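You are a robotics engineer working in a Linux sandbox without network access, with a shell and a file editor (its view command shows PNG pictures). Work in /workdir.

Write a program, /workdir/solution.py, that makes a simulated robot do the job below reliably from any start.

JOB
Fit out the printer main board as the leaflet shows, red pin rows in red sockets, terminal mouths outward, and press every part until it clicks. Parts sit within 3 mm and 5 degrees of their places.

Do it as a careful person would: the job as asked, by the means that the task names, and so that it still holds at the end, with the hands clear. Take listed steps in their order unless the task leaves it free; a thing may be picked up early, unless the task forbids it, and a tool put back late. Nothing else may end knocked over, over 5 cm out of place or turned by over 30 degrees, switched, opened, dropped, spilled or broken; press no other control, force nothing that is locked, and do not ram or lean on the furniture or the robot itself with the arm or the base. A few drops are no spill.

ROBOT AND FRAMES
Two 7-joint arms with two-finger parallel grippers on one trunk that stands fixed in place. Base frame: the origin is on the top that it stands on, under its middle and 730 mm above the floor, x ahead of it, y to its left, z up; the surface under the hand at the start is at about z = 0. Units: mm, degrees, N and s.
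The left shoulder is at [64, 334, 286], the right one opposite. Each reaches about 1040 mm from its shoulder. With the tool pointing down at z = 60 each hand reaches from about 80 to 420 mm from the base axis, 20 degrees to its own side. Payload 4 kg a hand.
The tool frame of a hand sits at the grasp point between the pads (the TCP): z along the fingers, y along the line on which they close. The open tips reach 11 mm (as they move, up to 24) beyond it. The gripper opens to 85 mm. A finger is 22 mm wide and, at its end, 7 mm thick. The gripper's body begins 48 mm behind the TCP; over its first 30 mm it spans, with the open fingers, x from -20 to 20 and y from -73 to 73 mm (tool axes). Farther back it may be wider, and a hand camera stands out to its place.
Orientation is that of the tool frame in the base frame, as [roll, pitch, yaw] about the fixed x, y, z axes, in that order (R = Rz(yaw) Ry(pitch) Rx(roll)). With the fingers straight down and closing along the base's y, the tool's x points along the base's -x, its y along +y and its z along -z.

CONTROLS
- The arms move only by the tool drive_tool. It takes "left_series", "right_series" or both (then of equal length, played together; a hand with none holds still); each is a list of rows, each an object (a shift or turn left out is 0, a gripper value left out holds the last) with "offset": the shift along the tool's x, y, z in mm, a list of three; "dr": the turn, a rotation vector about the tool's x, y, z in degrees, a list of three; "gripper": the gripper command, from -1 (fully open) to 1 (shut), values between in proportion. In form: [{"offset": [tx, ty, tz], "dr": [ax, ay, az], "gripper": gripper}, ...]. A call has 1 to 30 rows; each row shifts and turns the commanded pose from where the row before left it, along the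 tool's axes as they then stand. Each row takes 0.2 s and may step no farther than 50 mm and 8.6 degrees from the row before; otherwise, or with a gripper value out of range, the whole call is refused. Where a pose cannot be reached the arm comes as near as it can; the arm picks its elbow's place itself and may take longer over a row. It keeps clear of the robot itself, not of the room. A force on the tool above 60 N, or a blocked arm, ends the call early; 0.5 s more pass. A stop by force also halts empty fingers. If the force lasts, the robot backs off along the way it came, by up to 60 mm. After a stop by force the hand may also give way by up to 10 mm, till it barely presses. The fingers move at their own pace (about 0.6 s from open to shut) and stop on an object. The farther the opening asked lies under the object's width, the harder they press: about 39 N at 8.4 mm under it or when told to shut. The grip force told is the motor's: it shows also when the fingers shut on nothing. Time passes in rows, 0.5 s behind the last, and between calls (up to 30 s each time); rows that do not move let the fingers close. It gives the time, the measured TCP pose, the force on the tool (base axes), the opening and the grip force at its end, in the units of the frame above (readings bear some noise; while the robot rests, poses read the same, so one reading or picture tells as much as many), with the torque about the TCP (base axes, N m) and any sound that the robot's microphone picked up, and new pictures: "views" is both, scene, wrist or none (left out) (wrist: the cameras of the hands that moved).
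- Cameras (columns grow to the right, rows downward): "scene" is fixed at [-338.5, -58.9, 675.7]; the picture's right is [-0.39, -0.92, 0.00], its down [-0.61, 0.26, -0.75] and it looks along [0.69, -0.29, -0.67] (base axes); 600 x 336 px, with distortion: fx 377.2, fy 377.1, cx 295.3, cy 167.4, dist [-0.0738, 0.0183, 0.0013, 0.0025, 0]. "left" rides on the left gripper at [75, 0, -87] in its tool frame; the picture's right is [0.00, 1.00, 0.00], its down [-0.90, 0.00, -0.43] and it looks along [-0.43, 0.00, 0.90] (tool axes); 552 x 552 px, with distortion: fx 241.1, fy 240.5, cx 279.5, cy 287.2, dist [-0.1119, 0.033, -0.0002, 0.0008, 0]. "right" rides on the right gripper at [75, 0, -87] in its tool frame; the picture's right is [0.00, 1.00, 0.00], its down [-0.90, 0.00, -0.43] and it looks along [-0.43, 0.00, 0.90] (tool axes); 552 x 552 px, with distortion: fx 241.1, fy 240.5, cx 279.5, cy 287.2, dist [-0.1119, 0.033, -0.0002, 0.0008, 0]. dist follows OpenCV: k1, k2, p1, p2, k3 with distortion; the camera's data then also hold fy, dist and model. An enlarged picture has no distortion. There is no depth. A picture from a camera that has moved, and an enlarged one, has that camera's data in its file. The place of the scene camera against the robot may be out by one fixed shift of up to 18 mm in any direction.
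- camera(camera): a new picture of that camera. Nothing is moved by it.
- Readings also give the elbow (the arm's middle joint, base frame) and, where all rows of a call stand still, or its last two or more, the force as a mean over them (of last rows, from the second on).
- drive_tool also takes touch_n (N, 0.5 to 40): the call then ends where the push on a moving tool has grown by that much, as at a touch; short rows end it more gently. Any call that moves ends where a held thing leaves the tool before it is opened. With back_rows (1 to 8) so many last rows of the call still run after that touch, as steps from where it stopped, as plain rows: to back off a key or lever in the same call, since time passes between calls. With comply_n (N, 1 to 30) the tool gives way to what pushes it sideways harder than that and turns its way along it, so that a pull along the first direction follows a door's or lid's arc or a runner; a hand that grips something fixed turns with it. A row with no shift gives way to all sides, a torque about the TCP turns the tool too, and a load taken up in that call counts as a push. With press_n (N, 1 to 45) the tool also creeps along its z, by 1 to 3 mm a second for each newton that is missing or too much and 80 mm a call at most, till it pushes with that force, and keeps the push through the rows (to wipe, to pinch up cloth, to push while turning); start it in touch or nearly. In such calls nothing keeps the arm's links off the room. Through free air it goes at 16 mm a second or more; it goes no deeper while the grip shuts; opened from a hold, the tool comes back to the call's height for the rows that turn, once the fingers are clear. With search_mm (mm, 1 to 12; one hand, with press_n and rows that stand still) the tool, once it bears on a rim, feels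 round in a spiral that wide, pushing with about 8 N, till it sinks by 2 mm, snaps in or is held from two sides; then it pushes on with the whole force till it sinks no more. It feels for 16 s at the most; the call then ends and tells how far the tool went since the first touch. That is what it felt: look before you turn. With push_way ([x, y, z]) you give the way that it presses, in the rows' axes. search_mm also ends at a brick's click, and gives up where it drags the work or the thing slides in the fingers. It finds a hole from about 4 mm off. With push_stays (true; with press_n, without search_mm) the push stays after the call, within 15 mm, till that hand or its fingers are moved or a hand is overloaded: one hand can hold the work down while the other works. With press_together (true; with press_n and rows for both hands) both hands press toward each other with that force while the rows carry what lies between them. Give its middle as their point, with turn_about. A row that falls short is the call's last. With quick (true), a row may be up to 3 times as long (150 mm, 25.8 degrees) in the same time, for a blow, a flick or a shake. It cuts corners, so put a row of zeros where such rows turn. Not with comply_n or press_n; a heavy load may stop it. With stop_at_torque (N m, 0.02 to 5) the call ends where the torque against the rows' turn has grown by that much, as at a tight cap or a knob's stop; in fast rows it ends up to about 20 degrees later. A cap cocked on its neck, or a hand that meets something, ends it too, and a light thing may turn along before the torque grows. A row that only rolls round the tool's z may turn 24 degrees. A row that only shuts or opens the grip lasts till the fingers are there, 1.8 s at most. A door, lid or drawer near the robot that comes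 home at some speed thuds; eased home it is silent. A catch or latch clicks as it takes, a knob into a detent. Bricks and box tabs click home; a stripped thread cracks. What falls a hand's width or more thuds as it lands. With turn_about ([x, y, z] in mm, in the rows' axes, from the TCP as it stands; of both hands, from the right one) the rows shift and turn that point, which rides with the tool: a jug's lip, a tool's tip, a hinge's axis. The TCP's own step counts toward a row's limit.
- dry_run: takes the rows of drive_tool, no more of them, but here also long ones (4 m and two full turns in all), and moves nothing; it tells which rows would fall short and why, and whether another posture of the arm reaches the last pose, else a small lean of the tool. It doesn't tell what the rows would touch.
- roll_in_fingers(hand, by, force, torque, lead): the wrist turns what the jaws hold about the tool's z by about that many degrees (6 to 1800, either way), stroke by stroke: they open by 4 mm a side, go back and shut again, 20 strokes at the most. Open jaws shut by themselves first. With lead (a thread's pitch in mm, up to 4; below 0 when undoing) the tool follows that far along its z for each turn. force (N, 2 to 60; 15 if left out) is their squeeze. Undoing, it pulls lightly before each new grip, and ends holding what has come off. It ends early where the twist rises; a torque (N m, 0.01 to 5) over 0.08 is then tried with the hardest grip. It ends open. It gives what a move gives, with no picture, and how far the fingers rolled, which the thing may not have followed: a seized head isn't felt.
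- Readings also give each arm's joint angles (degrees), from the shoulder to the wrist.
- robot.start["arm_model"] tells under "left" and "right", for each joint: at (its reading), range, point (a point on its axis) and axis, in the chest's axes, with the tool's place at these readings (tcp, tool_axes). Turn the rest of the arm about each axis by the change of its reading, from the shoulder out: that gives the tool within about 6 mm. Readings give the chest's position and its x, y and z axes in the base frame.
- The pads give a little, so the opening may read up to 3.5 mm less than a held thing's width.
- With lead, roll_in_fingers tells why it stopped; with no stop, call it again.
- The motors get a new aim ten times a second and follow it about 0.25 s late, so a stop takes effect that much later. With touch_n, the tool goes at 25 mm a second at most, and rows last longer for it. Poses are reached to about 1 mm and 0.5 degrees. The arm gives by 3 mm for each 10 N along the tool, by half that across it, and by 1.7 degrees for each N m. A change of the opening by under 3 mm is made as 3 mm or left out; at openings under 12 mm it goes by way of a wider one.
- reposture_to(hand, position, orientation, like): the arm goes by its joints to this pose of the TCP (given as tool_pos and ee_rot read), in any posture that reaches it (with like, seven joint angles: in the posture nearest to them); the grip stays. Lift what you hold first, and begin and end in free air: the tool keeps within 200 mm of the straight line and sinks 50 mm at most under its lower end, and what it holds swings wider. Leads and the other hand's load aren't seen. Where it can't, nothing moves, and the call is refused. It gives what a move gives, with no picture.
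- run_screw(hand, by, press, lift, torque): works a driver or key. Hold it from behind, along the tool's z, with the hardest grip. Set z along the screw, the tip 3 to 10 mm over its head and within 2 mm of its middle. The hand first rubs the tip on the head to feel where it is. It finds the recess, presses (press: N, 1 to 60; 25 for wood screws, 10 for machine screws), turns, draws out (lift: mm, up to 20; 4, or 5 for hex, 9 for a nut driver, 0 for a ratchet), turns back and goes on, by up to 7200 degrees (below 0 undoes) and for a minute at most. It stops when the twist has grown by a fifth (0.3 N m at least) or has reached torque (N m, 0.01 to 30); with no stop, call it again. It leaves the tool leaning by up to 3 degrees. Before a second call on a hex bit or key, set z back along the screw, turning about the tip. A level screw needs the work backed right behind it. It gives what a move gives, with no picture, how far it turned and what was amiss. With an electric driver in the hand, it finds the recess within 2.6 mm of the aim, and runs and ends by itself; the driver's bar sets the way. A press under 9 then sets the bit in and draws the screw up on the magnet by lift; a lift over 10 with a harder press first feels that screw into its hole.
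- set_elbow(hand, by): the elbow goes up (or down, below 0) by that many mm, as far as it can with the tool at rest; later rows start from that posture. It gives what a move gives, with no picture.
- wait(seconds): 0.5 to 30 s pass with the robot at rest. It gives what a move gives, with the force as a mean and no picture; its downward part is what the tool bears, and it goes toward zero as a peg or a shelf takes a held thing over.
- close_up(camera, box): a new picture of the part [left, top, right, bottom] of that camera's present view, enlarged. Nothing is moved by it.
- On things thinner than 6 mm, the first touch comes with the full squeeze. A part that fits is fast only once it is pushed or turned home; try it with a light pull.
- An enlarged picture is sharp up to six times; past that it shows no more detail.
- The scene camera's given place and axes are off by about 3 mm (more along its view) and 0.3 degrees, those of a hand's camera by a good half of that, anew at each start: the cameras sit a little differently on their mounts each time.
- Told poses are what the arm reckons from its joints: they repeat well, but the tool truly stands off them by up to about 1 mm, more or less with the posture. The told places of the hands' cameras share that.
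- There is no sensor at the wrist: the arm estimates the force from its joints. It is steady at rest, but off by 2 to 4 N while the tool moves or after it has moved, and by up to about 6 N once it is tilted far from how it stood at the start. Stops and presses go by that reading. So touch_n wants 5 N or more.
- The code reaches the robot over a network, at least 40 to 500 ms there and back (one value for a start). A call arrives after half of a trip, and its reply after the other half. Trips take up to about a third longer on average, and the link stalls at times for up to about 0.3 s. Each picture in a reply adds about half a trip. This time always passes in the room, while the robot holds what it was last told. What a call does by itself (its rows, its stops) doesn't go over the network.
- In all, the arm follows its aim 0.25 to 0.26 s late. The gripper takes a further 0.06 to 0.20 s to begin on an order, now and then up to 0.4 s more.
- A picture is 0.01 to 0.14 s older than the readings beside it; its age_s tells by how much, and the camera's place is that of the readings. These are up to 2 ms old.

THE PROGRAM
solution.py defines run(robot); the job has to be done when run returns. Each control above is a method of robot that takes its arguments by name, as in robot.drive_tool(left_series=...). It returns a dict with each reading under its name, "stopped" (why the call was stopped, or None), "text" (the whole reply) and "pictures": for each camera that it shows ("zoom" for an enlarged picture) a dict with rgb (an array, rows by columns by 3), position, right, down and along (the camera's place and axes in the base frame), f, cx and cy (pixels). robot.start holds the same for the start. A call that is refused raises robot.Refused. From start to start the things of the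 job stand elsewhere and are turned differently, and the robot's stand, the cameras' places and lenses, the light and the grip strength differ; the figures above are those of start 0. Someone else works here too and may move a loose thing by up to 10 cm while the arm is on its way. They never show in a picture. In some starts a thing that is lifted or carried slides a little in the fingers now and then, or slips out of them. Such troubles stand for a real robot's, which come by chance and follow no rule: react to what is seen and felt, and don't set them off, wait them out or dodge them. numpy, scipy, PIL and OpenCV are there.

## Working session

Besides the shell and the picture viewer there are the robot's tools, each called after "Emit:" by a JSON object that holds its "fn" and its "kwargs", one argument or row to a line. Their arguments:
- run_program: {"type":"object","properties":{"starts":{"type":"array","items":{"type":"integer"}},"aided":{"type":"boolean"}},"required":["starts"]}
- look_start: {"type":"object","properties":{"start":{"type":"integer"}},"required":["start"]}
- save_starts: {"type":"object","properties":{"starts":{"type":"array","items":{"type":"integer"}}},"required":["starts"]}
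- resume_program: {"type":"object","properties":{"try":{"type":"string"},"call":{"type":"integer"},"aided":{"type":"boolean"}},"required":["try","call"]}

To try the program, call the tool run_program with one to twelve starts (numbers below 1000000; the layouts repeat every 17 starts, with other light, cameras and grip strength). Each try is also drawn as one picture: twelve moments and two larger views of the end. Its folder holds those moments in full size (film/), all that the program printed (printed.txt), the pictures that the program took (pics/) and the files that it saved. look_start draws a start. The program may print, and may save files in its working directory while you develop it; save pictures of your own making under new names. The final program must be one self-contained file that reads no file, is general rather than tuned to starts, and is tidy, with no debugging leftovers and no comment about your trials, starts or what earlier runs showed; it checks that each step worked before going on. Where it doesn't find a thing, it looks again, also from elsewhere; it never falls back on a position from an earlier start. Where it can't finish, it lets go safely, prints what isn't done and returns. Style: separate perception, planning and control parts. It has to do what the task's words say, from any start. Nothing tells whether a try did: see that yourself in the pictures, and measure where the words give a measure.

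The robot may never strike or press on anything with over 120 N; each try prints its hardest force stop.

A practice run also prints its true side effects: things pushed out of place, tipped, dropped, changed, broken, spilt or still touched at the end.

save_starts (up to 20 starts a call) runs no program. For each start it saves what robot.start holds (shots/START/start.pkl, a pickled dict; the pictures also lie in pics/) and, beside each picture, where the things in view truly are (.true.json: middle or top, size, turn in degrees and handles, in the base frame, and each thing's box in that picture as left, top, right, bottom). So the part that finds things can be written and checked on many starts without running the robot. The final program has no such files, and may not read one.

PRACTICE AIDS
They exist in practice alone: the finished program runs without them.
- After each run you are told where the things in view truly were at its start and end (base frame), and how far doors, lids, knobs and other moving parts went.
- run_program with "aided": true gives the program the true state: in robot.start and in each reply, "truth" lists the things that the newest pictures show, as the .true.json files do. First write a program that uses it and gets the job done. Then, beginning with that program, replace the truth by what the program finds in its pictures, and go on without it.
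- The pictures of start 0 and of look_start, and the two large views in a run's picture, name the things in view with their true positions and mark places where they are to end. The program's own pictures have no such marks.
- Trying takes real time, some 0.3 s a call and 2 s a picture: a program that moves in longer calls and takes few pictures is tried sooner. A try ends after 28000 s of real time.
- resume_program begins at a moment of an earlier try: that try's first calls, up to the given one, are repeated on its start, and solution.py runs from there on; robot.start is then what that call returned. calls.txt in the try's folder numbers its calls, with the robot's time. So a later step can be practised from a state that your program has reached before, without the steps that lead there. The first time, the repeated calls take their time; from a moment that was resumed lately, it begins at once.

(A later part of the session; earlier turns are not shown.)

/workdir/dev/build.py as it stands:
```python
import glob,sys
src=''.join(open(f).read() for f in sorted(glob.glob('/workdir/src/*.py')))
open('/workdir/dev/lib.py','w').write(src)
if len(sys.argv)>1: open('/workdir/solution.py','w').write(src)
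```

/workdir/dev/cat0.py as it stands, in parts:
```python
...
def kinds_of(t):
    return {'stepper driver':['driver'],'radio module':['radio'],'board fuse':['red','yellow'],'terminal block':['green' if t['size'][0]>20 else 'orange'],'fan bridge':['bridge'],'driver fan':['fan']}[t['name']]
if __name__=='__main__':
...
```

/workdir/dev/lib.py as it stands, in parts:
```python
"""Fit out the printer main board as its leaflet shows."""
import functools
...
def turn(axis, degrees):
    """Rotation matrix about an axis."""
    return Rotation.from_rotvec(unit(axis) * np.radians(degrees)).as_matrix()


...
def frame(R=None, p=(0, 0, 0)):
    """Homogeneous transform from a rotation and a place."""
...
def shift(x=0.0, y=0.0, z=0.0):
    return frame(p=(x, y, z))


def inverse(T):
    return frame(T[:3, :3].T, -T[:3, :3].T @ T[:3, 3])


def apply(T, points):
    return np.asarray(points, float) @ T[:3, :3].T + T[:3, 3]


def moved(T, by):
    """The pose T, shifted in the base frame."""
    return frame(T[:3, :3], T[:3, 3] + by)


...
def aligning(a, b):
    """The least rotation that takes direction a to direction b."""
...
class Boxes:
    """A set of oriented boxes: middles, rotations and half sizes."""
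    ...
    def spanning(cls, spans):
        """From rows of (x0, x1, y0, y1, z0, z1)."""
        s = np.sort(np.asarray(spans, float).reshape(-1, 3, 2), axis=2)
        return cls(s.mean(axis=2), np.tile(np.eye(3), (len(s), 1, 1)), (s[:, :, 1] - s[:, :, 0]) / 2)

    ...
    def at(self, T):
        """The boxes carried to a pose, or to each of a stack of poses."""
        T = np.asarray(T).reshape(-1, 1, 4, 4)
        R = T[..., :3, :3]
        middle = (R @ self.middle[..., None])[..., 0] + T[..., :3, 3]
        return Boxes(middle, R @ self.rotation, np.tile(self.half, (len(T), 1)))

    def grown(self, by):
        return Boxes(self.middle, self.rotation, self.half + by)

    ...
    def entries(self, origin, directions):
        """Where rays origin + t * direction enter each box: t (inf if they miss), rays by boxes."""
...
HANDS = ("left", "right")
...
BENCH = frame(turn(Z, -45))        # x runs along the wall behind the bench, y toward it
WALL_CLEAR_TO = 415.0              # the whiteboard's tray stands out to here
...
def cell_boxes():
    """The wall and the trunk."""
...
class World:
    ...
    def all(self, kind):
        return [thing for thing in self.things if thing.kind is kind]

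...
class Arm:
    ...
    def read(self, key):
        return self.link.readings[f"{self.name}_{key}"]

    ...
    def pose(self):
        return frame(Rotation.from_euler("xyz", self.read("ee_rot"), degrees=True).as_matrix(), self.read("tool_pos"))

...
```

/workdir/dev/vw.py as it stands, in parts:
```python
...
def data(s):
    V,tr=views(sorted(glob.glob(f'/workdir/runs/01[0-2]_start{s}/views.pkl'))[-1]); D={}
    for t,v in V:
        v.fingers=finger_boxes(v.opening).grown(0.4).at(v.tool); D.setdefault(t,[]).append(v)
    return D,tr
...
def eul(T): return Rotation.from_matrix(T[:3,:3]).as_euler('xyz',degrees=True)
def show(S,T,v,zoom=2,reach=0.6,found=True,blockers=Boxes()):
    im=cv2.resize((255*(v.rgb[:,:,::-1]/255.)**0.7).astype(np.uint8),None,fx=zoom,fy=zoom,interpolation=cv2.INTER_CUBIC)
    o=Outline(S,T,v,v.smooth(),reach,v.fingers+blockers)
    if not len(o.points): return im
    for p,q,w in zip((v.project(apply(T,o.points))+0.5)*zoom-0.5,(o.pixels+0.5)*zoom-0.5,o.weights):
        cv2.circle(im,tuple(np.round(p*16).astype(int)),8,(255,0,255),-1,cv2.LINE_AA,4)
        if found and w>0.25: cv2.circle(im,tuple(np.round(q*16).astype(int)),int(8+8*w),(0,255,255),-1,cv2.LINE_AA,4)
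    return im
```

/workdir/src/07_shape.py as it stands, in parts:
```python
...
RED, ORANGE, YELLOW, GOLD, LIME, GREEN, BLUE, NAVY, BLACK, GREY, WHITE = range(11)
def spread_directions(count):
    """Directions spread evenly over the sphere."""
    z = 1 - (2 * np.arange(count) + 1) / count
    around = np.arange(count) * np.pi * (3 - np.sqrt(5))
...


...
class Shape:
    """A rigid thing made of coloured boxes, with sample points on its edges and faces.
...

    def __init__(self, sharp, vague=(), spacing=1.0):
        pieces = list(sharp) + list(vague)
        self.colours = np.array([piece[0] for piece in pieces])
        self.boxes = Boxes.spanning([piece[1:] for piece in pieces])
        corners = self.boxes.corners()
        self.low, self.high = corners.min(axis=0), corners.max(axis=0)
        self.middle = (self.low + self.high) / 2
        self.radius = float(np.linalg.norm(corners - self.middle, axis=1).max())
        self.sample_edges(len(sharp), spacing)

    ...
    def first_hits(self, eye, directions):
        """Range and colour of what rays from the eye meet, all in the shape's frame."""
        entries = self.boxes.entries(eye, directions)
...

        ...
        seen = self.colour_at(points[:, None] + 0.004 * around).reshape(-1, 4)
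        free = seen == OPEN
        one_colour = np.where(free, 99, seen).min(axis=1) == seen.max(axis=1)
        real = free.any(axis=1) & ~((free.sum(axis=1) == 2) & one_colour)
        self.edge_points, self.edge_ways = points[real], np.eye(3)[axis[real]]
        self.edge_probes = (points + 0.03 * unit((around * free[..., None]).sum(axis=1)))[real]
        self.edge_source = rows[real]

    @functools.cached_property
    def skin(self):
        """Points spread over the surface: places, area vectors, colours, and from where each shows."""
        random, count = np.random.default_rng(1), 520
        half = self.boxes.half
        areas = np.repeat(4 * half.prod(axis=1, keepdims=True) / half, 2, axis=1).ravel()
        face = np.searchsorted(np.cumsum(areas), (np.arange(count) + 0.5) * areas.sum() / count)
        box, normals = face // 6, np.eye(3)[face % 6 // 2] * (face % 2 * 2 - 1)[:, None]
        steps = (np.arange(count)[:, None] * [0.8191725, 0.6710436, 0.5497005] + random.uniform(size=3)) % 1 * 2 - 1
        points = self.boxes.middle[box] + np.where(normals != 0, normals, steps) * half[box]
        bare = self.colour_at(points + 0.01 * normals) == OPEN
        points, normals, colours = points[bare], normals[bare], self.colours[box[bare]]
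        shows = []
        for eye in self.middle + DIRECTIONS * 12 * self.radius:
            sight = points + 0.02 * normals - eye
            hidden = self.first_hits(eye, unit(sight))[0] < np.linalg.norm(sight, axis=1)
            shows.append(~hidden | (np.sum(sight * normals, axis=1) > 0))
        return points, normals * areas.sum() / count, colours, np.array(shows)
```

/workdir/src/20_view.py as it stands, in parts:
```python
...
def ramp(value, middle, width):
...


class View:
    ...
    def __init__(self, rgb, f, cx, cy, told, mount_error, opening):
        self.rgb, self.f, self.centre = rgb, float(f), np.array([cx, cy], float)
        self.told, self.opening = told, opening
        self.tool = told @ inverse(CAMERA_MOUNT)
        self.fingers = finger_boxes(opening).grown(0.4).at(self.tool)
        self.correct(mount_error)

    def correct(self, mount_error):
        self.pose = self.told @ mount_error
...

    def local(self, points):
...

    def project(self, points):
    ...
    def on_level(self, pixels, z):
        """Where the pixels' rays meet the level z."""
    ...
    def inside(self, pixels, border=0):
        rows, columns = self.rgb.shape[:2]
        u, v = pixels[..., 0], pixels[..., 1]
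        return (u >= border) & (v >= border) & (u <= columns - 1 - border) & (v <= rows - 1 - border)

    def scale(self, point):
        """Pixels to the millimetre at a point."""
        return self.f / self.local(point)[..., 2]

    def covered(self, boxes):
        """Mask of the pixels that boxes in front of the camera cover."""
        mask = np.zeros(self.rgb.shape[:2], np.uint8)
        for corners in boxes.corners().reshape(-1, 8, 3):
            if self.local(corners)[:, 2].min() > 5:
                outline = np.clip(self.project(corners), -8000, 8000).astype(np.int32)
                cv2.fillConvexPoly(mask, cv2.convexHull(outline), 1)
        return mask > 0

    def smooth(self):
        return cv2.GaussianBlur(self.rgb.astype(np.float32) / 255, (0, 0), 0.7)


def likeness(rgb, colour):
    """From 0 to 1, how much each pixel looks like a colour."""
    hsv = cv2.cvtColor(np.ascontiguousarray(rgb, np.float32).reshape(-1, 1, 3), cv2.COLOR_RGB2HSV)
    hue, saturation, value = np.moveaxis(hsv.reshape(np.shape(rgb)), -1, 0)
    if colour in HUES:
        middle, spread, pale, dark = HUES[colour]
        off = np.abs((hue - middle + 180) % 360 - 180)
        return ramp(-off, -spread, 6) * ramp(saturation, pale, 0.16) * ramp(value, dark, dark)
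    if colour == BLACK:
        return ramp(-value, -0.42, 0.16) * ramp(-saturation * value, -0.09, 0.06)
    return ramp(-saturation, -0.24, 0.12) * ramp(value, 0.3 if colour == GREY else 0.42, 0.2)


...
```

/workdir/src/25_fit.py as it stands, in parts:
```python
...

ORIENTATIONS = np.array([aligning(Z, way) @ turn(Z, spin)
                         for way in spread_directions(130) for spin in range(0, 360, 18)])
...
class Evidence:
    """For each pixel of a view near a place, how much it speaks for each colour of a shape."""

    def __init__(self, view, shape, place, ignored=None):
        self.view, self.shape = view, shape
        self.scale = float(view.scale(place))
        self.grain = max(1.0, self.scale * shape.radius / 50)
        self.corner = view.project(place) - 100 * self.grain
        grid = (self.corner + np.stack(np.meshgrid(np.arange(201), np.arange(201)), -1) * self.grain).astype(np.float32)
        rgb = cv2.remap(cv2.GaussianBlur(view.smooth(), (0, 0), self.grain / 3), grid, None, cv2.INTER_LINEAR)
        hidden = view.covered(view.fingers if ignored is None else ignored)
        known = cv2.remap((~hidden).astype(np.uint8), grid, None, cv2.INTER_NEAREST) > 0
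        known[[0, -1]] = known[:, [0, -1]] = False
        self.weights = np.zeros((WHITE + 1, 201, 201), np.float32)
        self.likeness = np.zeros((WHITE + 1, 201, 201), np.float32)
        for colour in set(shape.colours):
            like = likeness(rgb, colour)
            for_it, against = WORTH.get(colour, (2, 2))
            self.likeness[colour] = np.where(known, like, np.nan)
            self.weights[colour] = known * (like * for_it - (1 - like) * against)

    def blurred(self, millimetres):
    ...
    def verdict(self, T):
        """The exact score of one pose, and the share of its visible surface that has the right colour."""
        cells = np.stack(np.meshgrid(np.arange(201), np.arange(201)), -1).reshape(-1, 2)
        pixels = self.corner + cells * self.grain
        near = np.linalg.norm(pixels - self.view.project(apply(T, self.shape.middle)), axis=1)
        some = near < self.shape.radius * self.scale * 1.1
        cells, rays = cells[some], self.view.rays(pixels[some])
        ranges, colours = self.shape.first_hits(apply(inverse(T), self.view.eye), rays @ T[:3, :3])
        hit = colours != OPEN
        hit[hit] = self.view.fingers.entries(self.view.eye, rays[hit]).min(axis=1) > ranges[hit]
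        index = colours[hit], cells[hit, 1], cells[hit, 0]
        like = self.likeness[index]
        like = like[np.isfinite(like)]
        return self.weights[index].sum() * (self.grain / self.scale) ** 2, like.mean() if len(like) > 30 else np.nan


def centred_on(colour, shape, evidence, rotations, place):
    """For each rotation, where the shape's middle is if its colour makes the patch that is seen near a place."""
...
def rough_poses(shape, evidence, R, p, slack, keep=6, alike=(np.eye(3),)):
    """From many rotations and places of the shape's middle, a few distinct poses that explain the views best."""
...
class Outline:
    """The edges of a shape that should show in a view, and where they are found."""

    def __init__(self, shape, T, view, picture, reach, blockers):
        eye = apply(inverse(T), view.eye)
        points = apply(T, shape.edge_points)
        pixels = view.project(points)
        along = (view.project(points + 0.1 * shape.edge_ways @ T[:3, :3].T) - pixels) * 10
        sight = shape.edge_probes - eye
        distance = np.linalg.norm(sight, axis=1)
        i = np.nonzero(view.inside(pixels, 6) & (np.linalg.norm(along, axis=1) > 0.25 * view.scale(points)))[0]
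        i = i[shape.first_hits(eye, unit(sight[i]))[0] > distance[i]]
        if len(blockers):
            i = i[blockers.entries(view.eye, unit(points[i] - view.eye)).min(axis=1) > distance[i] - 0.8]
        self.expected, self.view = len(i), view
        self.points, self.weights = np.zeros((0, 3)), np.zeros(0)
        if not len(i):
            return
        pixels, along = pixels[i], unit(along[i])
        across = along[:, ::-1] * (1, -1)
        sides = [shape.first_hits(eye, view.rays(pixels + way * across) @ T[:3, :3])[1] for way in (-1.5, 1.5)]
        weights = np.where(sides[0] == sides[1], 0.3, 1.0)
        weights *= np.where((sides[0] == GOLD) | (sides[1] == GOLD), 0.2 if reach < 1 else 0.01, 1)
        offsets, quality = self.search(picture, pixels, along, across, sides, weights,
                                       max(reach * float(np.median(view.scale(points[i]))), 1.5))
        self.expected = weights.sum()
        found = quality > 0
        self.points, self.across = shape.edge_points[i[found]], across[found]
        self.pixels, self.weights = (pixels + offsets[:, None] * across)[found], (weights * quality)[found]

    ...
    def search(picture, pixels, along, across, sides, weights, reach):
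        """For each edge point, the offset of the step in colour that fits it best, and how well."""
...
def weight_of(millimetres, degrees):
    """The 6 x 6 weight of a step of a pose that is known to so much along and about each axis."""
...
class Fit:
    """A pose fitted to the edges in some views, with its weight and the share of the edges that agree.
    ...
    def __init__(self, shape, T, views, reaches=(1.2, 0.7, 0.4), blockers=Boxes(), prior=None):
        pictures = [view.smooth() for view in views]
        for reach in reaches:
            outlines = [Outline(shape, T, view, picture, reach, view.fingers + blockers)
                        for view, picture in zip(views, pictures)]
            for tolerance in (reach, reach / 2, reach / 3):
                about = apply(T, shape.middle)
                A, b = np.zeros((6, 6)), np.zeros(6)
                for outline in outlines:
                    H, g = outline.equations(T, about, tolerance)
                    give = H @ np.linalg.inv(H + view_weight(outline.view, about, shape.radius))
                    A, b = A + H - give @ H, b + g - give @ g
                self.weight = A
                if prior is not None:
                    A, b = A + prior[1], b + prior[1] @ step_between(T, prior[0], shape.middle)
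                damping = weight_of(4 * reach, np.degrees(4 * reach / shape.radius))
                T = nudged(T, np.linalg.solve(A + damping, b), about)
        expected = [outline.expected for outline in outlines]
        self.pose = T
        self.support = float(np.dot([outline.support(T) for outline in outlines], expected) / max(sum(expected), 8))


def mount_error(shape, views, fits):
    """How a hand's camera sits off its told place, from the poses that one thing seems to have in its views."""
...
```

View /workdir/v/a.png

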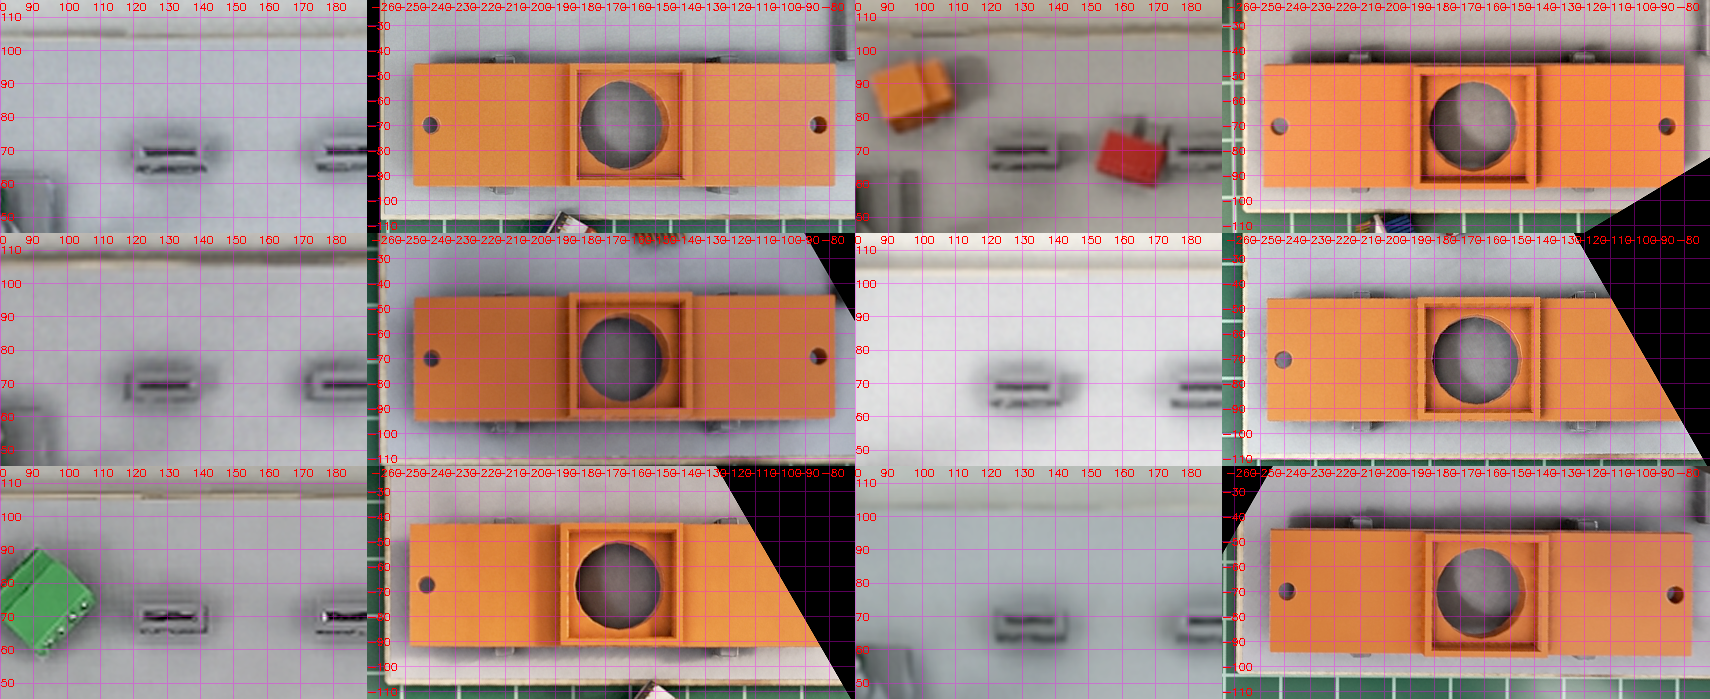

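```bash
cd /workdir && export OMP_NUM_THREADS=1 && cat > src/12_parts.py <<'EOF'
# ======================================================================
# What is known beforehand: the kit and the leaflet's steps
# ======================================================================

ANY_WAY = np.array([aligning(Z, way) @ turn(Z, spin) for way in spread_directions(130) for spin in range(0, 360, 18)])
UPRIGHT = np.array([turn(Z, spin) for spin in range(0, 360, 4)])


class Kind:
    """A kind of thing: how it looks, the room it takes, and the sides (their normals) it can lie on.

    Its origin is in the middle of its underside. It looks much the same when turned about z by a
    multiple of the period; twins are the other poses that it can be mistaken in.
    """

    def __init__(self, name, shape, solid, marks, period=360, twins=(), rests=(), ways=ANY_WAY):
        self.name, self.shape, self.solid, self.marks = name, shape, Boxes.spanning(solid), marks
        self.alike = [turn(Z, angle) for angle in range(0, 360, period)]
        self.twins, self.rests, self.ways = twins, rests, ways


def span(length, width, z0, z1, x=0.0, y=0.0):
    return x - length / 2, x + length / 2, y - width / 2, y + width / 2, z0, z1


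def half_turn(axis, z=0.0):
    return shift(z=z) @ frame(turn(axis, 180)) @ shift(z=-z)


def pin_rows(apart):
    """The two rows of pins under a module, the red one toward -x."""
    pieces = []
    for colour, x in ((RED, -apart / 2), (BLACK, apart / 2)):
        pieces += [(colour, *span(2.4, 20.25, 6, 8.5, x)), (colour, *span(2.4, 20.25, 10.1, 10.2, x))]
        pieces += [(GOLD, *span(0.64, 0.64, 0, 11.45, x, (i - 3.5) * 2.54)) for i in range(8)]
    return pieces


def fuse(name, colour):
    pieces = [(colour, *span(18.4, 3.8, 6.6, 16.6)), (colour, *span(18.8, 5.2, 16.6, 18.9))]
    pieces += [(GREY, *span(5.35, 0.6, 0, 6.6, x)) for x in (-4.62, 4.62)]
    return Kind(name, Shape(pieces), [span(14.6, 0.7, 0, 6.6), span(18.9, 4.2, 6.6, 16.6), span(19, 5.4, 16.6, 19)],
                (colour,), 180, [half_turn(X, 12.75)], [turn(X, 86.6) @ Z, turn(X, -86.6) @ Z])


def terminal(name, colour, ways):
    """A terminal block, its mouths toward -y."""
    length, places = ways * 5.08 + 3.66, (np.arange(ways) - (ways - 1) / 2) * 5.08
    pieces = [(colour, *span(length, 12.65, 6.85, 20.5)), (colour, *span(length - 1.7, 9, 0, 6.85))]
    mouths = [(BLACK, *span(3.2, 0.2, 10.8, 15.5, x, -6.33)) for x in places]
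    screws = [(GREY, *span(3, 3, 20.5, 21, x)) for x in places]
    return Kind(name, Shape(pieces + mouths, screws), [span(length - 1.7, 9, 0, 7), span(length + 0.2, 13, 7, 21)],
                (colour,), 180, [half_turn(Z)], [Z, Y, -Y, X, -X, -Z])


def pocket_rim(outer, inner, z0, z1):
    middle, wall = (outer + inner) / 4, (outer - inner) / 2
    return [piece for at in (-middle, middle) for piece in (span(wall, outer, z0, z1, x=at), span(outer, wall, z0, z1, y=at))]


DRIVER = Kind("stepper driver",
              Shape(pin_rows(12.7) + [(WHITE, *span(15.1, 20.25, 8.5, 10.1)), (BLUE, *span(9.1, 12.95, 10.1, 22))]),
              [span(13.4, 18.5, 0, 6), span(15.24, 20.32, 6, 10.1), span(13.4, 18.5, 10.1, 11.5), span(9.1, 13, 10.1, 22)],
              (BLUE, RED), rests=[Z, turn(Y, 104.4) @ Z, turn(Y, -104.4) @ Z, turn(X, 107.1) @ Z, turn(X, -107.1) @ Z, -Z])
RADIO = Kind("radio module",
             Shape(pin_rows(22.86) + [(NAVY, *span(25.7, 33.75, 8.5, 10.1)), (GREY, *span(13.9, 16.9, 10.1, 13.15, y=-0.5))]),
             [span(23.5, 18.5, 0, 6), span(25.4, 20.32, 6, 8.5), span(25.7, 34, 8.5, 10.1), span(23.5, 18.5, 10.1, 11.5),
              span(14, 17, 10.1, 13.2, y=-0.5)], (NAVY,), rests=[Z, -Z])
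RED_FUSE, YELLOW_FUSE = fuse("red fuse", RED), fuse("yellow fuse", YELLOW)
GREEN_TERMINAL, ORANGE_TERMINAL = terminal("green terminal", LIME, 4), terminal("orange terminal", ORANGE, 2)
BRIDGE = Kind("fan bridge",
              Shape([(ORANGE, *piece) for piece in [span(164, 47.9, 0, 4.8)] + pocket_rim(46.9, 42, 4.8, 9)],
                    [(GREY, *span(28, 28, -0.02, 4.82))], spacing=2),
              [span(164, 48, 0, 5)] + pocket_rim(47, 41, 5, 9), (ORANGE,), 180, rests=[Z], ways=UPRIGHT)
FAN = Kind("fan", Shape([(BLACK, *span(39.8, 39.8, 0, 13.7))], [(WHITE, *span(12, 12, 13, 13.75))], spacing=1.5),
           [span(40, 40, 0, 14)], (BLACK,), 90, [half_turn(X, 6.85)], [Z, X, -X, Y, -Y, -Z])

DRIVER_PLACES = [(x, 24) for x in (-48, -24, 0, 24, 48)]
RADIO_PLACE, FUSE_PLACES, GREEN_PLACE, ORANGE_PLACE = (-47, -26), [(-5, -19), (22, -19)], (8, -40), (52, -34)
POSTS = [(-75.5, 24), (75.5, 24)]


def main_board():
    sockets = [(colour, *span(4.1, 21.7, 10, 18.5, x + side * apart / 2, y))
               for (x, y), apart in [(place, 12.7) for place in DRIVER_PLACES] + [(RADIO_PLACE, 22.86)]
               for colour, side in ((RED, -1), (BLACK, 1))]
    sockets += [(BLACK, *span(20.5, 6.8, 10, 18, *place)) for place in FUSE_PLACES]
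    sockets += [(LIME, *span(26.2, 12.85, 10, 18, *GREEN_PLACE)), (ORANGE, *span(16.1, 12.85, 10, 18, *ORANGE_PLACE))]
    stripes = [(colour, *span(20.3, 2.8, 10, 10.1, x, y - 5.3)) for colour, (x, y) in zip((RED, YELLOW), FUSE_PLACES)]
    posts = [span(*size, *place) for place in POSTS for size in ((12, 12, 6, 43), (6.2, 6.2, 43, 53))]
    base, card, capacitors = span(164, 108, 0, 6), span(138, 98, 6, 10), span(104, 7, 10, 17.5, y=43)
    shape = Shape(sockets + stripes + [(GREEN, *card)], [(GREY, *piece) for piece in posts + [base]], 1.5, 1500)
    return Kind("main board", shape, [piece[1:] for piece in sockets] + posts + [base, card, capacitors],
                (RED,), rests=[Z], ways=UPRIGHT)


BOARD = main_board()
WORK_BOARD_SIZE, STAND_PLACES, REST_PLACES = (520, 220, 12), [(130, 70), (185, 70)], [(-211, -70), (-121, -70)]
LEAFLET_SIZE, LEAFLET_LEAN = (420, 306), 30
EOF
python3 - <<'EOF'
s=open('src/07_shape.py').read()
s=s.replace("def __init__(self, sharp, vague=(), spacing=1.0):\n        pieces = list(sharp) + list(vague)","def __init__(self, sharp, vague=(), spacing=1.0, skin_points=560):\n        pieces, self.skin_points = list(sharp) + list(vague), skin_points")
s=s.replace('''        random, count = np.random.default_rng(1), 520
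        half = self.boxes.half
        areas = np.repeat(4 * half.prod(axis=1, keepdims=True) / half, 2, axis=1).ravel()
        face = np.searchsorted(np.cumsum(areas), (np.arange(count) + 0.5) * areas.sum() / count)
''','''        count, half = self.skin_points, self.boxes.half
        areas = np.repeat(4 * half.prod(axis=1, keepdims=True) / half, 2, axis=1).ravel()
        shares = areas ** 0.8 / np.sum(areas ** 0.8)
        face = np.searchsorted(np.cumsum(shares), (np.arange(count) + 0.5) / count)
''').replace(" + random.uniform(size=3)) % 1"," + 0.4) % 1").replace("return points, normals * areas.sum() / count, colours","return points, normals * (areas / shares / count)[face[bare], None], colours")
open('src/07_shape.py','w').write(s)

s=open('src/20_view.py').read()
s=s.replace('''    def smooth(self):
        return cv2.GaussianBlur(self.rgb.astype(np.float32) / 255, (0, 0), 0.7)
''','''    @functools.cached_property
    def smooth(self):
        """The picture with less grain, and with its light parts at a standard brightness."""
        picture = cv2.GaussianBlur(self.rgb.astype(np.float32) / 255, (0, 0), 0.7)
        return picture * np.float32(np.clip(0.75 / np.percentile(picture[::4, ::4].max(axis=2), 80), 0.85, 1.5))

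    def sample(self, picture, points):
        """A picture's values where points in space show, and whether they show in it at all."""
        pixels = self.project(points)
        shown = self.inside(pixels) & (self.local(points)[..., 2] > 10)
        u, v = np.moveaxis(np.where(shown[..., None], pixels + 0.5, 0).astype(int), -1, 0)
        return picture[v, u], shown
''')
old=s[s.index('        mask = np.zeros(self.rgb.shape[:2], np.uint8)'):s.index('    @functools.cached_property')]
s=s.replace(old,'''        rows, columns = self.rgb.shape[:2]
        pixels = np.stack(np.meshgrid(np.arange(1, columns, 3), np.arange(1, rows, 3)), axis=-1)
        rays = self.rays(pixels.reshape(-1, 2))
        mask = np.zeros(len(rays), bool)
        for i, (middle, half) in enumerate(zip(boxes.middle - self.eye, boxes.half)):
            toward = np.nonzero((rays @ middle) ** 2 >= middle @ middle - half @ half)[0]
            mask[toward] |= np.isfinite(boxes[[i]].entries(self.eye, rays[toward])[:, 0])
        return cv2.resize(mask.reshape(pixels.shape[:2]).astype(np.uint8), (columns, rows), interpolation=cv2.INTER_NEAREST) > 0

''')
s=s.replace('''        self.correct(mount_error)

''','''        self.arms = self.fingers    # all of the robot that may show
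        self.correct(mount_error)

''',1)
s=s.replace("ramp(-value, -0.42, 0.16)","ramp(-value, -0.40, 0.16)")
open('src/20_view.py','w').write(s)

s=open('src/25_fit.py').read()
a=s.index('ORIENTATIONS = '); b=s.index('WORTH = ')
s=s[:a]+s[b:]
s=s.replace("view.smooth()","view.smooth").replace("        pictures = [view.smooth for view in views]\n","")
s=s.replace('''[Outline(shape, T, view, picture, reach, view.fingers + blockers)
                        for view, picture in zip(views, pictures)]''','''[Outline(shape, T, view, reach, view.fingers + blockers) for view in views]''')
s=s.replace("def __init__(self, shape, T, view, picture, reach, blockers):","def __init__(self, shape, T, view, reach, blockers):").replace("self.search(picture, pixels,","self.search(view.smooth, pixels,")
s=s.replace("def __init__(self, view, shape, place, ignored=None):","def __init__(self, view, shape, place, others=Boxes()):").replace("view.covered(view.fingers if ignored is None else ignored)","view.covered(view.fingers + others)")
s=s.replace("        hit[hit] = self.view.fingers.entries(self.view.eye, rays[hit]).min(axis=1) > ranges[hit]\n","").replace("        ranges, colours = self.shape.first_hits(apply(inverse(T), self.view.eye), rays @ T[:3, :3])\n","        colours = self.shape.first_hits(apply(inverse(T), self.view.eye), rays @ T[:3, :3])[1]\n")
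open('src/25_fit.py','w').write(s)
s=open('dev/vw.py').read().replace("v.smooth(),reach","reach").replace("; D.setdefault(t,[]).append(v)","; v.arms=v.fingers; D.setdefault(t,[]).append(v)")
open('dev/vw.py','w').write(s)
EOF
cat > src/27_find.py <<'EOF'
class Sighting:
    """A thing of a kind at a fitted pose, judged by its colours and its edges."""

    def __init__(self, kind, fit, evidence):
        self.kind, self.pose, self.support = kind, fit.pose, fit.support
        scores, shares = np.array([e.verdict(fit.pose) for e in evidence]).T
        self.score = scores.sum()
        self.match = float(np.mean(shares[np.isfinite(shares)])) if np.isfinite(shares).any() else 0.0
        self.merit = self.score * (0.5 + fit.support)
        self.clear = True           # whether it stands out from its twins

    @property
    def credible(self):
        return self.match > 0.6 and self.support > 0.3


def recognise(kind, views, place, others=Boxes()):
    """The best sighting of a kind of thing near a place; other things are neither it nor see-through."""
    shape = kind.shape
    evidence = [Evidence(view, shape, place, others.grown(0.5)) for view in views]
    places = np.concatenate([centred_on(colour, shape, evidence, kind.ways, place) for colour in kind.marks])
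    rough = rough_poses(shape, evidence, np.tile(kind.ways, (len(kind.marks), 1, 1)), places,
                        0.9 + shape.radius / 22, 5, kind.alike)
    reaches = (min(shape.radius / 5, 5), min(shape.radius / 7, 3), 1.5, 1, 0.6, 0.4)

    def sighted(T):
        return Sighting(kind, Fit(shape, T, views, reaches, others), evidence)

    best = max(map(sighted, rough), key=lambda sighting: sighting.merit)
    for twin in kind.twins:
        pair = sorted([best, sighted(best.pose @ twin)], key=lambda sighting: -sighting.merit)
        if np.allclose(twin[:3, 2], Z):
            pair.sort(key=lambda sighting: -sighting.score)
            pair[0].clear = pair[0].score - pair[1].score > 20
        best = pair[0]
    return best


def lined_up(shape, T, view, reach, others=Boxes()):
    """The pose T, shifted across a view to where the shape's colours fit best."""
    middle = apply(T, shape.middle)
    evidence = Evidence(view, shape, middle, others)
    steps = np.linspace(-reach, reach, 21)
    shifts = np.array(list(itertools.product(steps, steps))) @ aligning(Z, middle - view.eye)[:, :2].T
    scores = evidence.scores(evidence.blurred(reach / 8), np.tile(T[:3, :3], (len(shifts), 1, 1)), middle + shifts)
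    return moved(T, shifts[np.argmax(scores)])


def calibrate(views, T):
    """From views of the main board by one hand, that camera's mount error and the board's pose."""
    shape, error = BOARD.shape, np.eye(4)
    for reach in (8, 3):
        fits = [Fit(shape, lined_up(shape, T, view, reach), [view], (3, 2, 1, 0.6, 0.4),
                    prior=(T, weight_of(5, (1, 1, 2)))) for view in views]
        error = mount_error(shape, views, fits)
        for view in views:
            view.correct(error)
        joint = Fit(shape, T, views, (3, 1.5, 0.8, 0.4))
        T = joint.pose
    return error, joint


# ======================================================================
# Perception: the bench as a whole
# ======================================================================

def level_grid(u, v, z):
    return apply(BENCH, np.stack(np.broadcast_arrays(u, v, z), axis=-1))


def find_work_board(views):
    """The pose whose outline follows the work board's wooden rim best, and the share of it that does."""
    length, width, height = WORK_BOARD_SIZE
    u, v = np.meshgrid(np.arange(-80, 800.0), np.arange(-300, 330.0))
    total, count = np.zeros(u.shape, np.float32), np.zeros(u.shape, np.float32)
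    for view in views:
        red, green, blue = np.moveaxis(view.smooth, -1, 0)
        warmth = (red - blue) / (red + green + blue + 0.1)
        warmth = np.maximum(warmth, np.median(warmth[green > 0.5]) - 0.01)
        rim = np.minimum(cv2.morphologyEx(warmth, cv2.MORPH_TOPHAT, np.ones((11, 11))) / 0.04, 1)
        values, shown = view.sample(rim, level_grid(u, v, height - 1))
        shown &= ~view.sample(view.covered(view.arms), level_grid(u, v, height))[0]
        total, count = total + values * shown, count + shown
    rim = total / np.maximum(count, 1)
    along, across = np.linspace(-0.5, 0.5, 60) * length, np.linspace(-0.5, 0.5, 40) * width
    outline = np.array([(x, side * width / 2) for x in along for side in (-1, 1)]
                       + [(side * length / 2, y) for y in across for side in (-1, 1)])
    best = np.array([350, 10, 0.0])
    for blur, reach, degrees in ((2.5, np.arange(-120, 121, 4), np.arange(-20, 20.1, 1)),
                                 (1.2, np.arange(-5, 5.1, 0.5), np.arange(-1, 1.01, 0.1))):
        picture, found = cv2.GaussianBlur(rim, (0, 0), blur), []
        middles = best[:2] + np.array(list(itertools.product(reach, reach)))
        for yaw in best[2] + degrees:
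            cells = middles[:, None] + outline @ turn(Z, yaw)[:2, :2].T - (u[0, 0], v[0, 0])
            votes = cv2.remap(picture, cells.astype(np.float32), None, cv2.INTER_LINEAR).mean(axis=1)
            found.append((votes.max(), *middles[votes.argmax()], yaw))
        share, *best = max(found)
        best = np.array(best)
    return BENCH @ frame(turn(Z, best[2]), (*best[:2], 0)), share


def find_leaflet(views):
    """The middle of the leaflet's foot as a pose, from the sloping plane on which two views agree, and how well."""
    width, height = LEAFLET_SIZE
    slope = turn(X, -LEAFLET_LEAN) @ Z

    def details(blur):
        found = []
        for view in views:
            grey, known = view.smooth.mean(axis=2), ~view.covered(view.arms.grown(3))
            detail = cv2.GaussianBlur(grey, (0, 0), blur) - cv2.GaussianBlur(grey, (0, 0), 3 * blur)
            found.append(np.tanh(detail / 0.03) * known)
        return found

    def agreement(pictures, T, xs, step):
        points = apply(T, xs[:, None, None] * X + np.arange(15, height, step)[:, None] * slope)
        return np.prod([np.multiply(*view.sample(picture, points)) for view, picture in zip(views, pictures)], axis=0)

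    best = (150.0, 0.0)
    for blur, step, shifts, degrees in ((4, 12, np.arange(-130, 151, 6), np.arange(-36, 37, 2)),
                                        (1.5, 6, np.arange(-8, 8.1, 1), np.arange(-2, 2.1, 0.25))):
        pictures, xs = details(blur), np.arange(-260, 261, step)
        best = max(itertools.product(best[0] + shifts, best[1] + degrees),
                   key=lambda at: agreement(pictures, BENCH @ frame(turn(Z, at[1]), (380, at[0], 0)), xs, step).sum())
    T, xs = BENCH @ frame(turn(Z, best[1]), (380, best[0], 0)), np.arange(-450, 451, 2)
    profile = agreement(pictures, T, xs, 2).mean(axis=1)
    inside = np.convolve(profile, np.hanning(width / 2) ** 0.02, "same") / (width / 2)
    near_best = inside > 0.99 * inside.max()
    return T @ shift(xs[near_best].mean()), inside.max()


def leaflet_boxes(T):
    width, height = LEAFLET_SIZE
    sheet = Boxes.spanning([(-width / 2 - 12, width / 2 + 12, -3, 40, -10, height + 5)])
    return (sheet.at(frame(turn(X, -LEAFLET_LEAN))) + Boxes.spanning([(-width / 2 - 12, width / 2 + 12, 130, 200, 0, 220)])).at(T)


class Lead:
    """A patch of colour that no known thing accounts for."""

    def __init__(self, colour, place, area):
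        self.colour, self.place, self.area = colour, place, area


LEAST_AREA = {NAVY: 25, RED: 14, YELLOW: 40, LIME: 50, ORANGE: 50, BLACK: 450}


def find_leads(view, known):
    """The patches of the kit's colours in a view that lie on the bench and outside the known boxes."""
    unknown, leads = ~view.covered(view.arms + known), []
    for colour, least in LEAST_AREA.items():
        like = likeness(view.smooth, colour)
        if colour == NAVY:
            like = np.maximum(like, likeness(view.smooth, BLUE))
        mask = ((like > 0.6) & unknown).astype(np.uint8)
        if colour in (BLACK, LIME):
            mask = cv2.morphologyEx(mask, cv2.MORPH_OPEN, np.ones((5, 5)))
        _, _, sizes, centres = cv2.connectedComponentsWithStats(mask)
        for pixels, centre in zip(sizes[1:, cv2.CC_STAT_AREA], centres[1:]):
            place = view.on_level(centre, 16)
            area = pixels / view.scale(place) ** 2
            u, v, _ = apply(inverse(BENCH), place)
            if area > least and -150 < u < 780 and -330 < v < WALL_CLEAR_TO:
                leads.append(Lead(colour, place, area))
    return leads


EOF
python3 dev/build.py; cat > dev/t_surv.py <<'EOF'
from vw import *
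import time
cal={}
for s in map(int,sys.argv[1:]):
    D,tr=data(s); tt={t['name']:t for t in tr}; t0=time.time()
    T,sh=find_work_board(D['survey']); w=tt['small work board']; t1=time.time()
    L,ag=find_leaflet(D['leaf']); l=[t for t in tr if 'leaflet' in t['name'] and not t['tilt']]; t2=time.time()
    e=[np.append(apply(inverse(L),x['centre'])[:2],eul(L)[2]-x['yaw']) for x in l]
    known=cell_boxes()+leaflet_boxes(L)
    leads=[d for v in D['survey'] for d in find_leads(v,known) if d.colour==RED]; P=np.array([d.place for d in leads]); A=np.array([d.area for d in leads])
    near=np.linalg.norm(P[:,None]-P,axis=2)<65; i=(near@A).argmax(); guess=np.average(P[near[i]],axis=0,weights=A[near[i]])
    vs=[v for v in D['survey'] if v.inside(v.project(guess),40)]
    b=recognise(BOARD,vs,guess); tb=tt['printer main board']; t3=time.time()
    print(s,'work',(T[:2,3]-w['centre'][:2]),round(eul(T)[2]-w['yaw'],1),'%.2f'%sh,'| leaf',*e,'%.3f'%ag,'| board',apply(b.pose,[0,0,26.5])-tb['centre'],eul(b.pose),'%.2f %.2f'%(b.match,b.support),end=' ')
    for h in HANDS:
        E,f=calibrate([v for v in D['board'] if v.hand==h],b.pose); cal[s,h]=(E,f.pose); print('%.1f %.2f'%(f.pose[2,3],f.support),end=' ')
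    print('t %.0f %.0f %.0f %.0f'%(t1-t0,t2-t1,t3-t2,time.time()-t3),flush=True)
pickle.dump(cal,open('dev/cal_%s.pkl'%sys.argv[1],'wb'))
EOF
(python3 dev/t_surv.py 0 1 2 3 4 5 6 7 > v/o1.txt 2>&1 &  python3 dev/t_surv.py 8 10 11 12 13 14 15 16 > v/o2.txt 2>&1; wait); cat v/o1.txt v/o2.txt | tr -s ' '
```

```text
0 work [ 1.19 -1.19] -0.0 0.43 | leaf [ 8.98 95.4 2. ] 0.206 | board [-1.12 0.59 0.34] [ 0.42 -0.58 -44.9 ] 0.83 0.44 12.5 0.53 10.8 0.55 t 2 1 4 4
1 work [-0.51 0.22] -0.3 0.56 | leaf [-5.14 99.12 -0.25] 0.218 | board [-0.82 2.63 -6.05] [ 1.27 0.66 -44.99] 0.75 0.34 11.8 0.47 12.6 0.42 t 2 1 4 5
2 work [-0.16 0.57] -0.3 0.50 | leaf [ 44.14 101.3 0.25] 0.237 | board [-0.36 0.47 -2.83] [ 2.14 -0.11 -45.42] 0.82 0.38 12.4 0.47 12.9 0.56 t 1 1 3 4
3 work [ 1.19 -0.19] -0.0 0.51 | leaf [37.33 94.07 4.75] [ 23.89 100.18 -0.25] 0.257 | board [-0.39 -1.09 0.93] [ 0.46 -0.25 -45.17] 0.80 0.46 12.5 0.59 12.2 0.55 t 1 1 3 5
4 work [ 0.48 -0.65] -0.1 0.61 | leaf [34.9 99.08 -0. ] 0.239 | board [ 1.85 -0.24 -3.04] [ -9.24 -0.6 -46.18] 0.66 0.23 12.7 0.39 13.3 0.41 t 2 1 4 5
5 work [ 0.19 -2.61] -0.0 0.56 | leaf [ 30.57 101.57 0.75] 0.243 | board [-0.71 -2.47 2.17] [ 0.79 -1.63 -45.07] 0.76 0.41 12.5 0.51 13.4 0.45 t 2 1 4 4
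6 work [-1.63 -0.49] 0.2 0.62 | leaf [ 37.14 104.03 0.5 ] 0.236 | board [-1.78 -0.83 2.6 ] [ 1.03 0.75 -45.17] 0.83 0.41 13.4 0.49 13.4 0.49 t 1 1 2 4
7 work [-0.73 -2.17] 0.7 0.42 | leaf [ 33.98 103.72 0.25] 0.228 | board [-1.48 -2.3 0.73] [ 1.07 0.85 -44.53] 0.79 0.31 12.6 0.52 12.5 0.47 t 1 1 4 4
8 work [-0.93 -1.9 ] -0.0 0.62 | leaf [ -0.56 101.52 -0.25] 0.247 | board [-2.18 -1.07 1.55] [ -0.05 0.55 -45.02] 0.76 0.47 11.9 0.54 14.1 0.44 t 1 1 4 5
10 work [ 1.19 -1.19] -0.0 0.54 | leaf [37.01 98.91 -1. ] 0.244 | board [ 0.54 -0.96 -1.24] [ 0.85 -0.39 -45.14] 0.83 0.56 12.2 0.56 11.9 0.54 t 1 1 4 4
11 work [1.61 0.22] -0.0 0.46 | leaf [ 9.01 97.97 -1. ] 0.218 | board [ 0.88 -0.75 -2.45] [ -3.24 0.8 132.61] 0.83 0.48 12.3 0.58 11.9 0.47 t 2 1 3 4
12 work [-1.22 -1.19] -0.0 0.52 | leaf [ 19.13 103.36 0.25] [334.13 -24.3 3.25] 0.224 | board [-1.38 -1.19 -1.56] [ 0.89 -0.96 -44.96] 0.81 0.49 12.3 0.44 12.8 0.50 t 1 1 4 4
13 work [-0.68 -1.37] -0.2 0.49 | leaf [36.38 99.42 1. ] 0.248 | board [7.22 2.32 8.5 ] [-11.01 16.83 -44.37] 0.63 0.35 11.8 0.10 13.5 0.11 t 2 1 2 5
14 work [ 1.2 -2.16] -0.4 0.47 | leaf [ 21.87 105.1 -2.5 ] 0.229 | board [-0.17 -3. 0.73] [ 1.09 -1.71 -45.51] 0.78 0.32 12.2 0.57 12.0 0.41 t 2 1 4 5
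15 work [ 2.26 -1.55] 0.2 0.55 | leaf [ 36. 103.3 -0. ] [261.46 30.15 -1. ] 0.262 | board [ 1.7 -1.54 0.98] [ 1.13 0.02 -44.77] 0.83 0.40 13.0 0.53 12.6 0.53 t 1 1 3 4
16 work [ 2.32 -0.49] -0.0 0.45 | leaf [37.42 97.07 -0. ] 0.236 | board [ 2.47 -0.38 -1.26] [ -6.71 -0.16 133.71] 0.79 0.44 8.0 0.56 6.5 0.48 t 1 1 2 4
```

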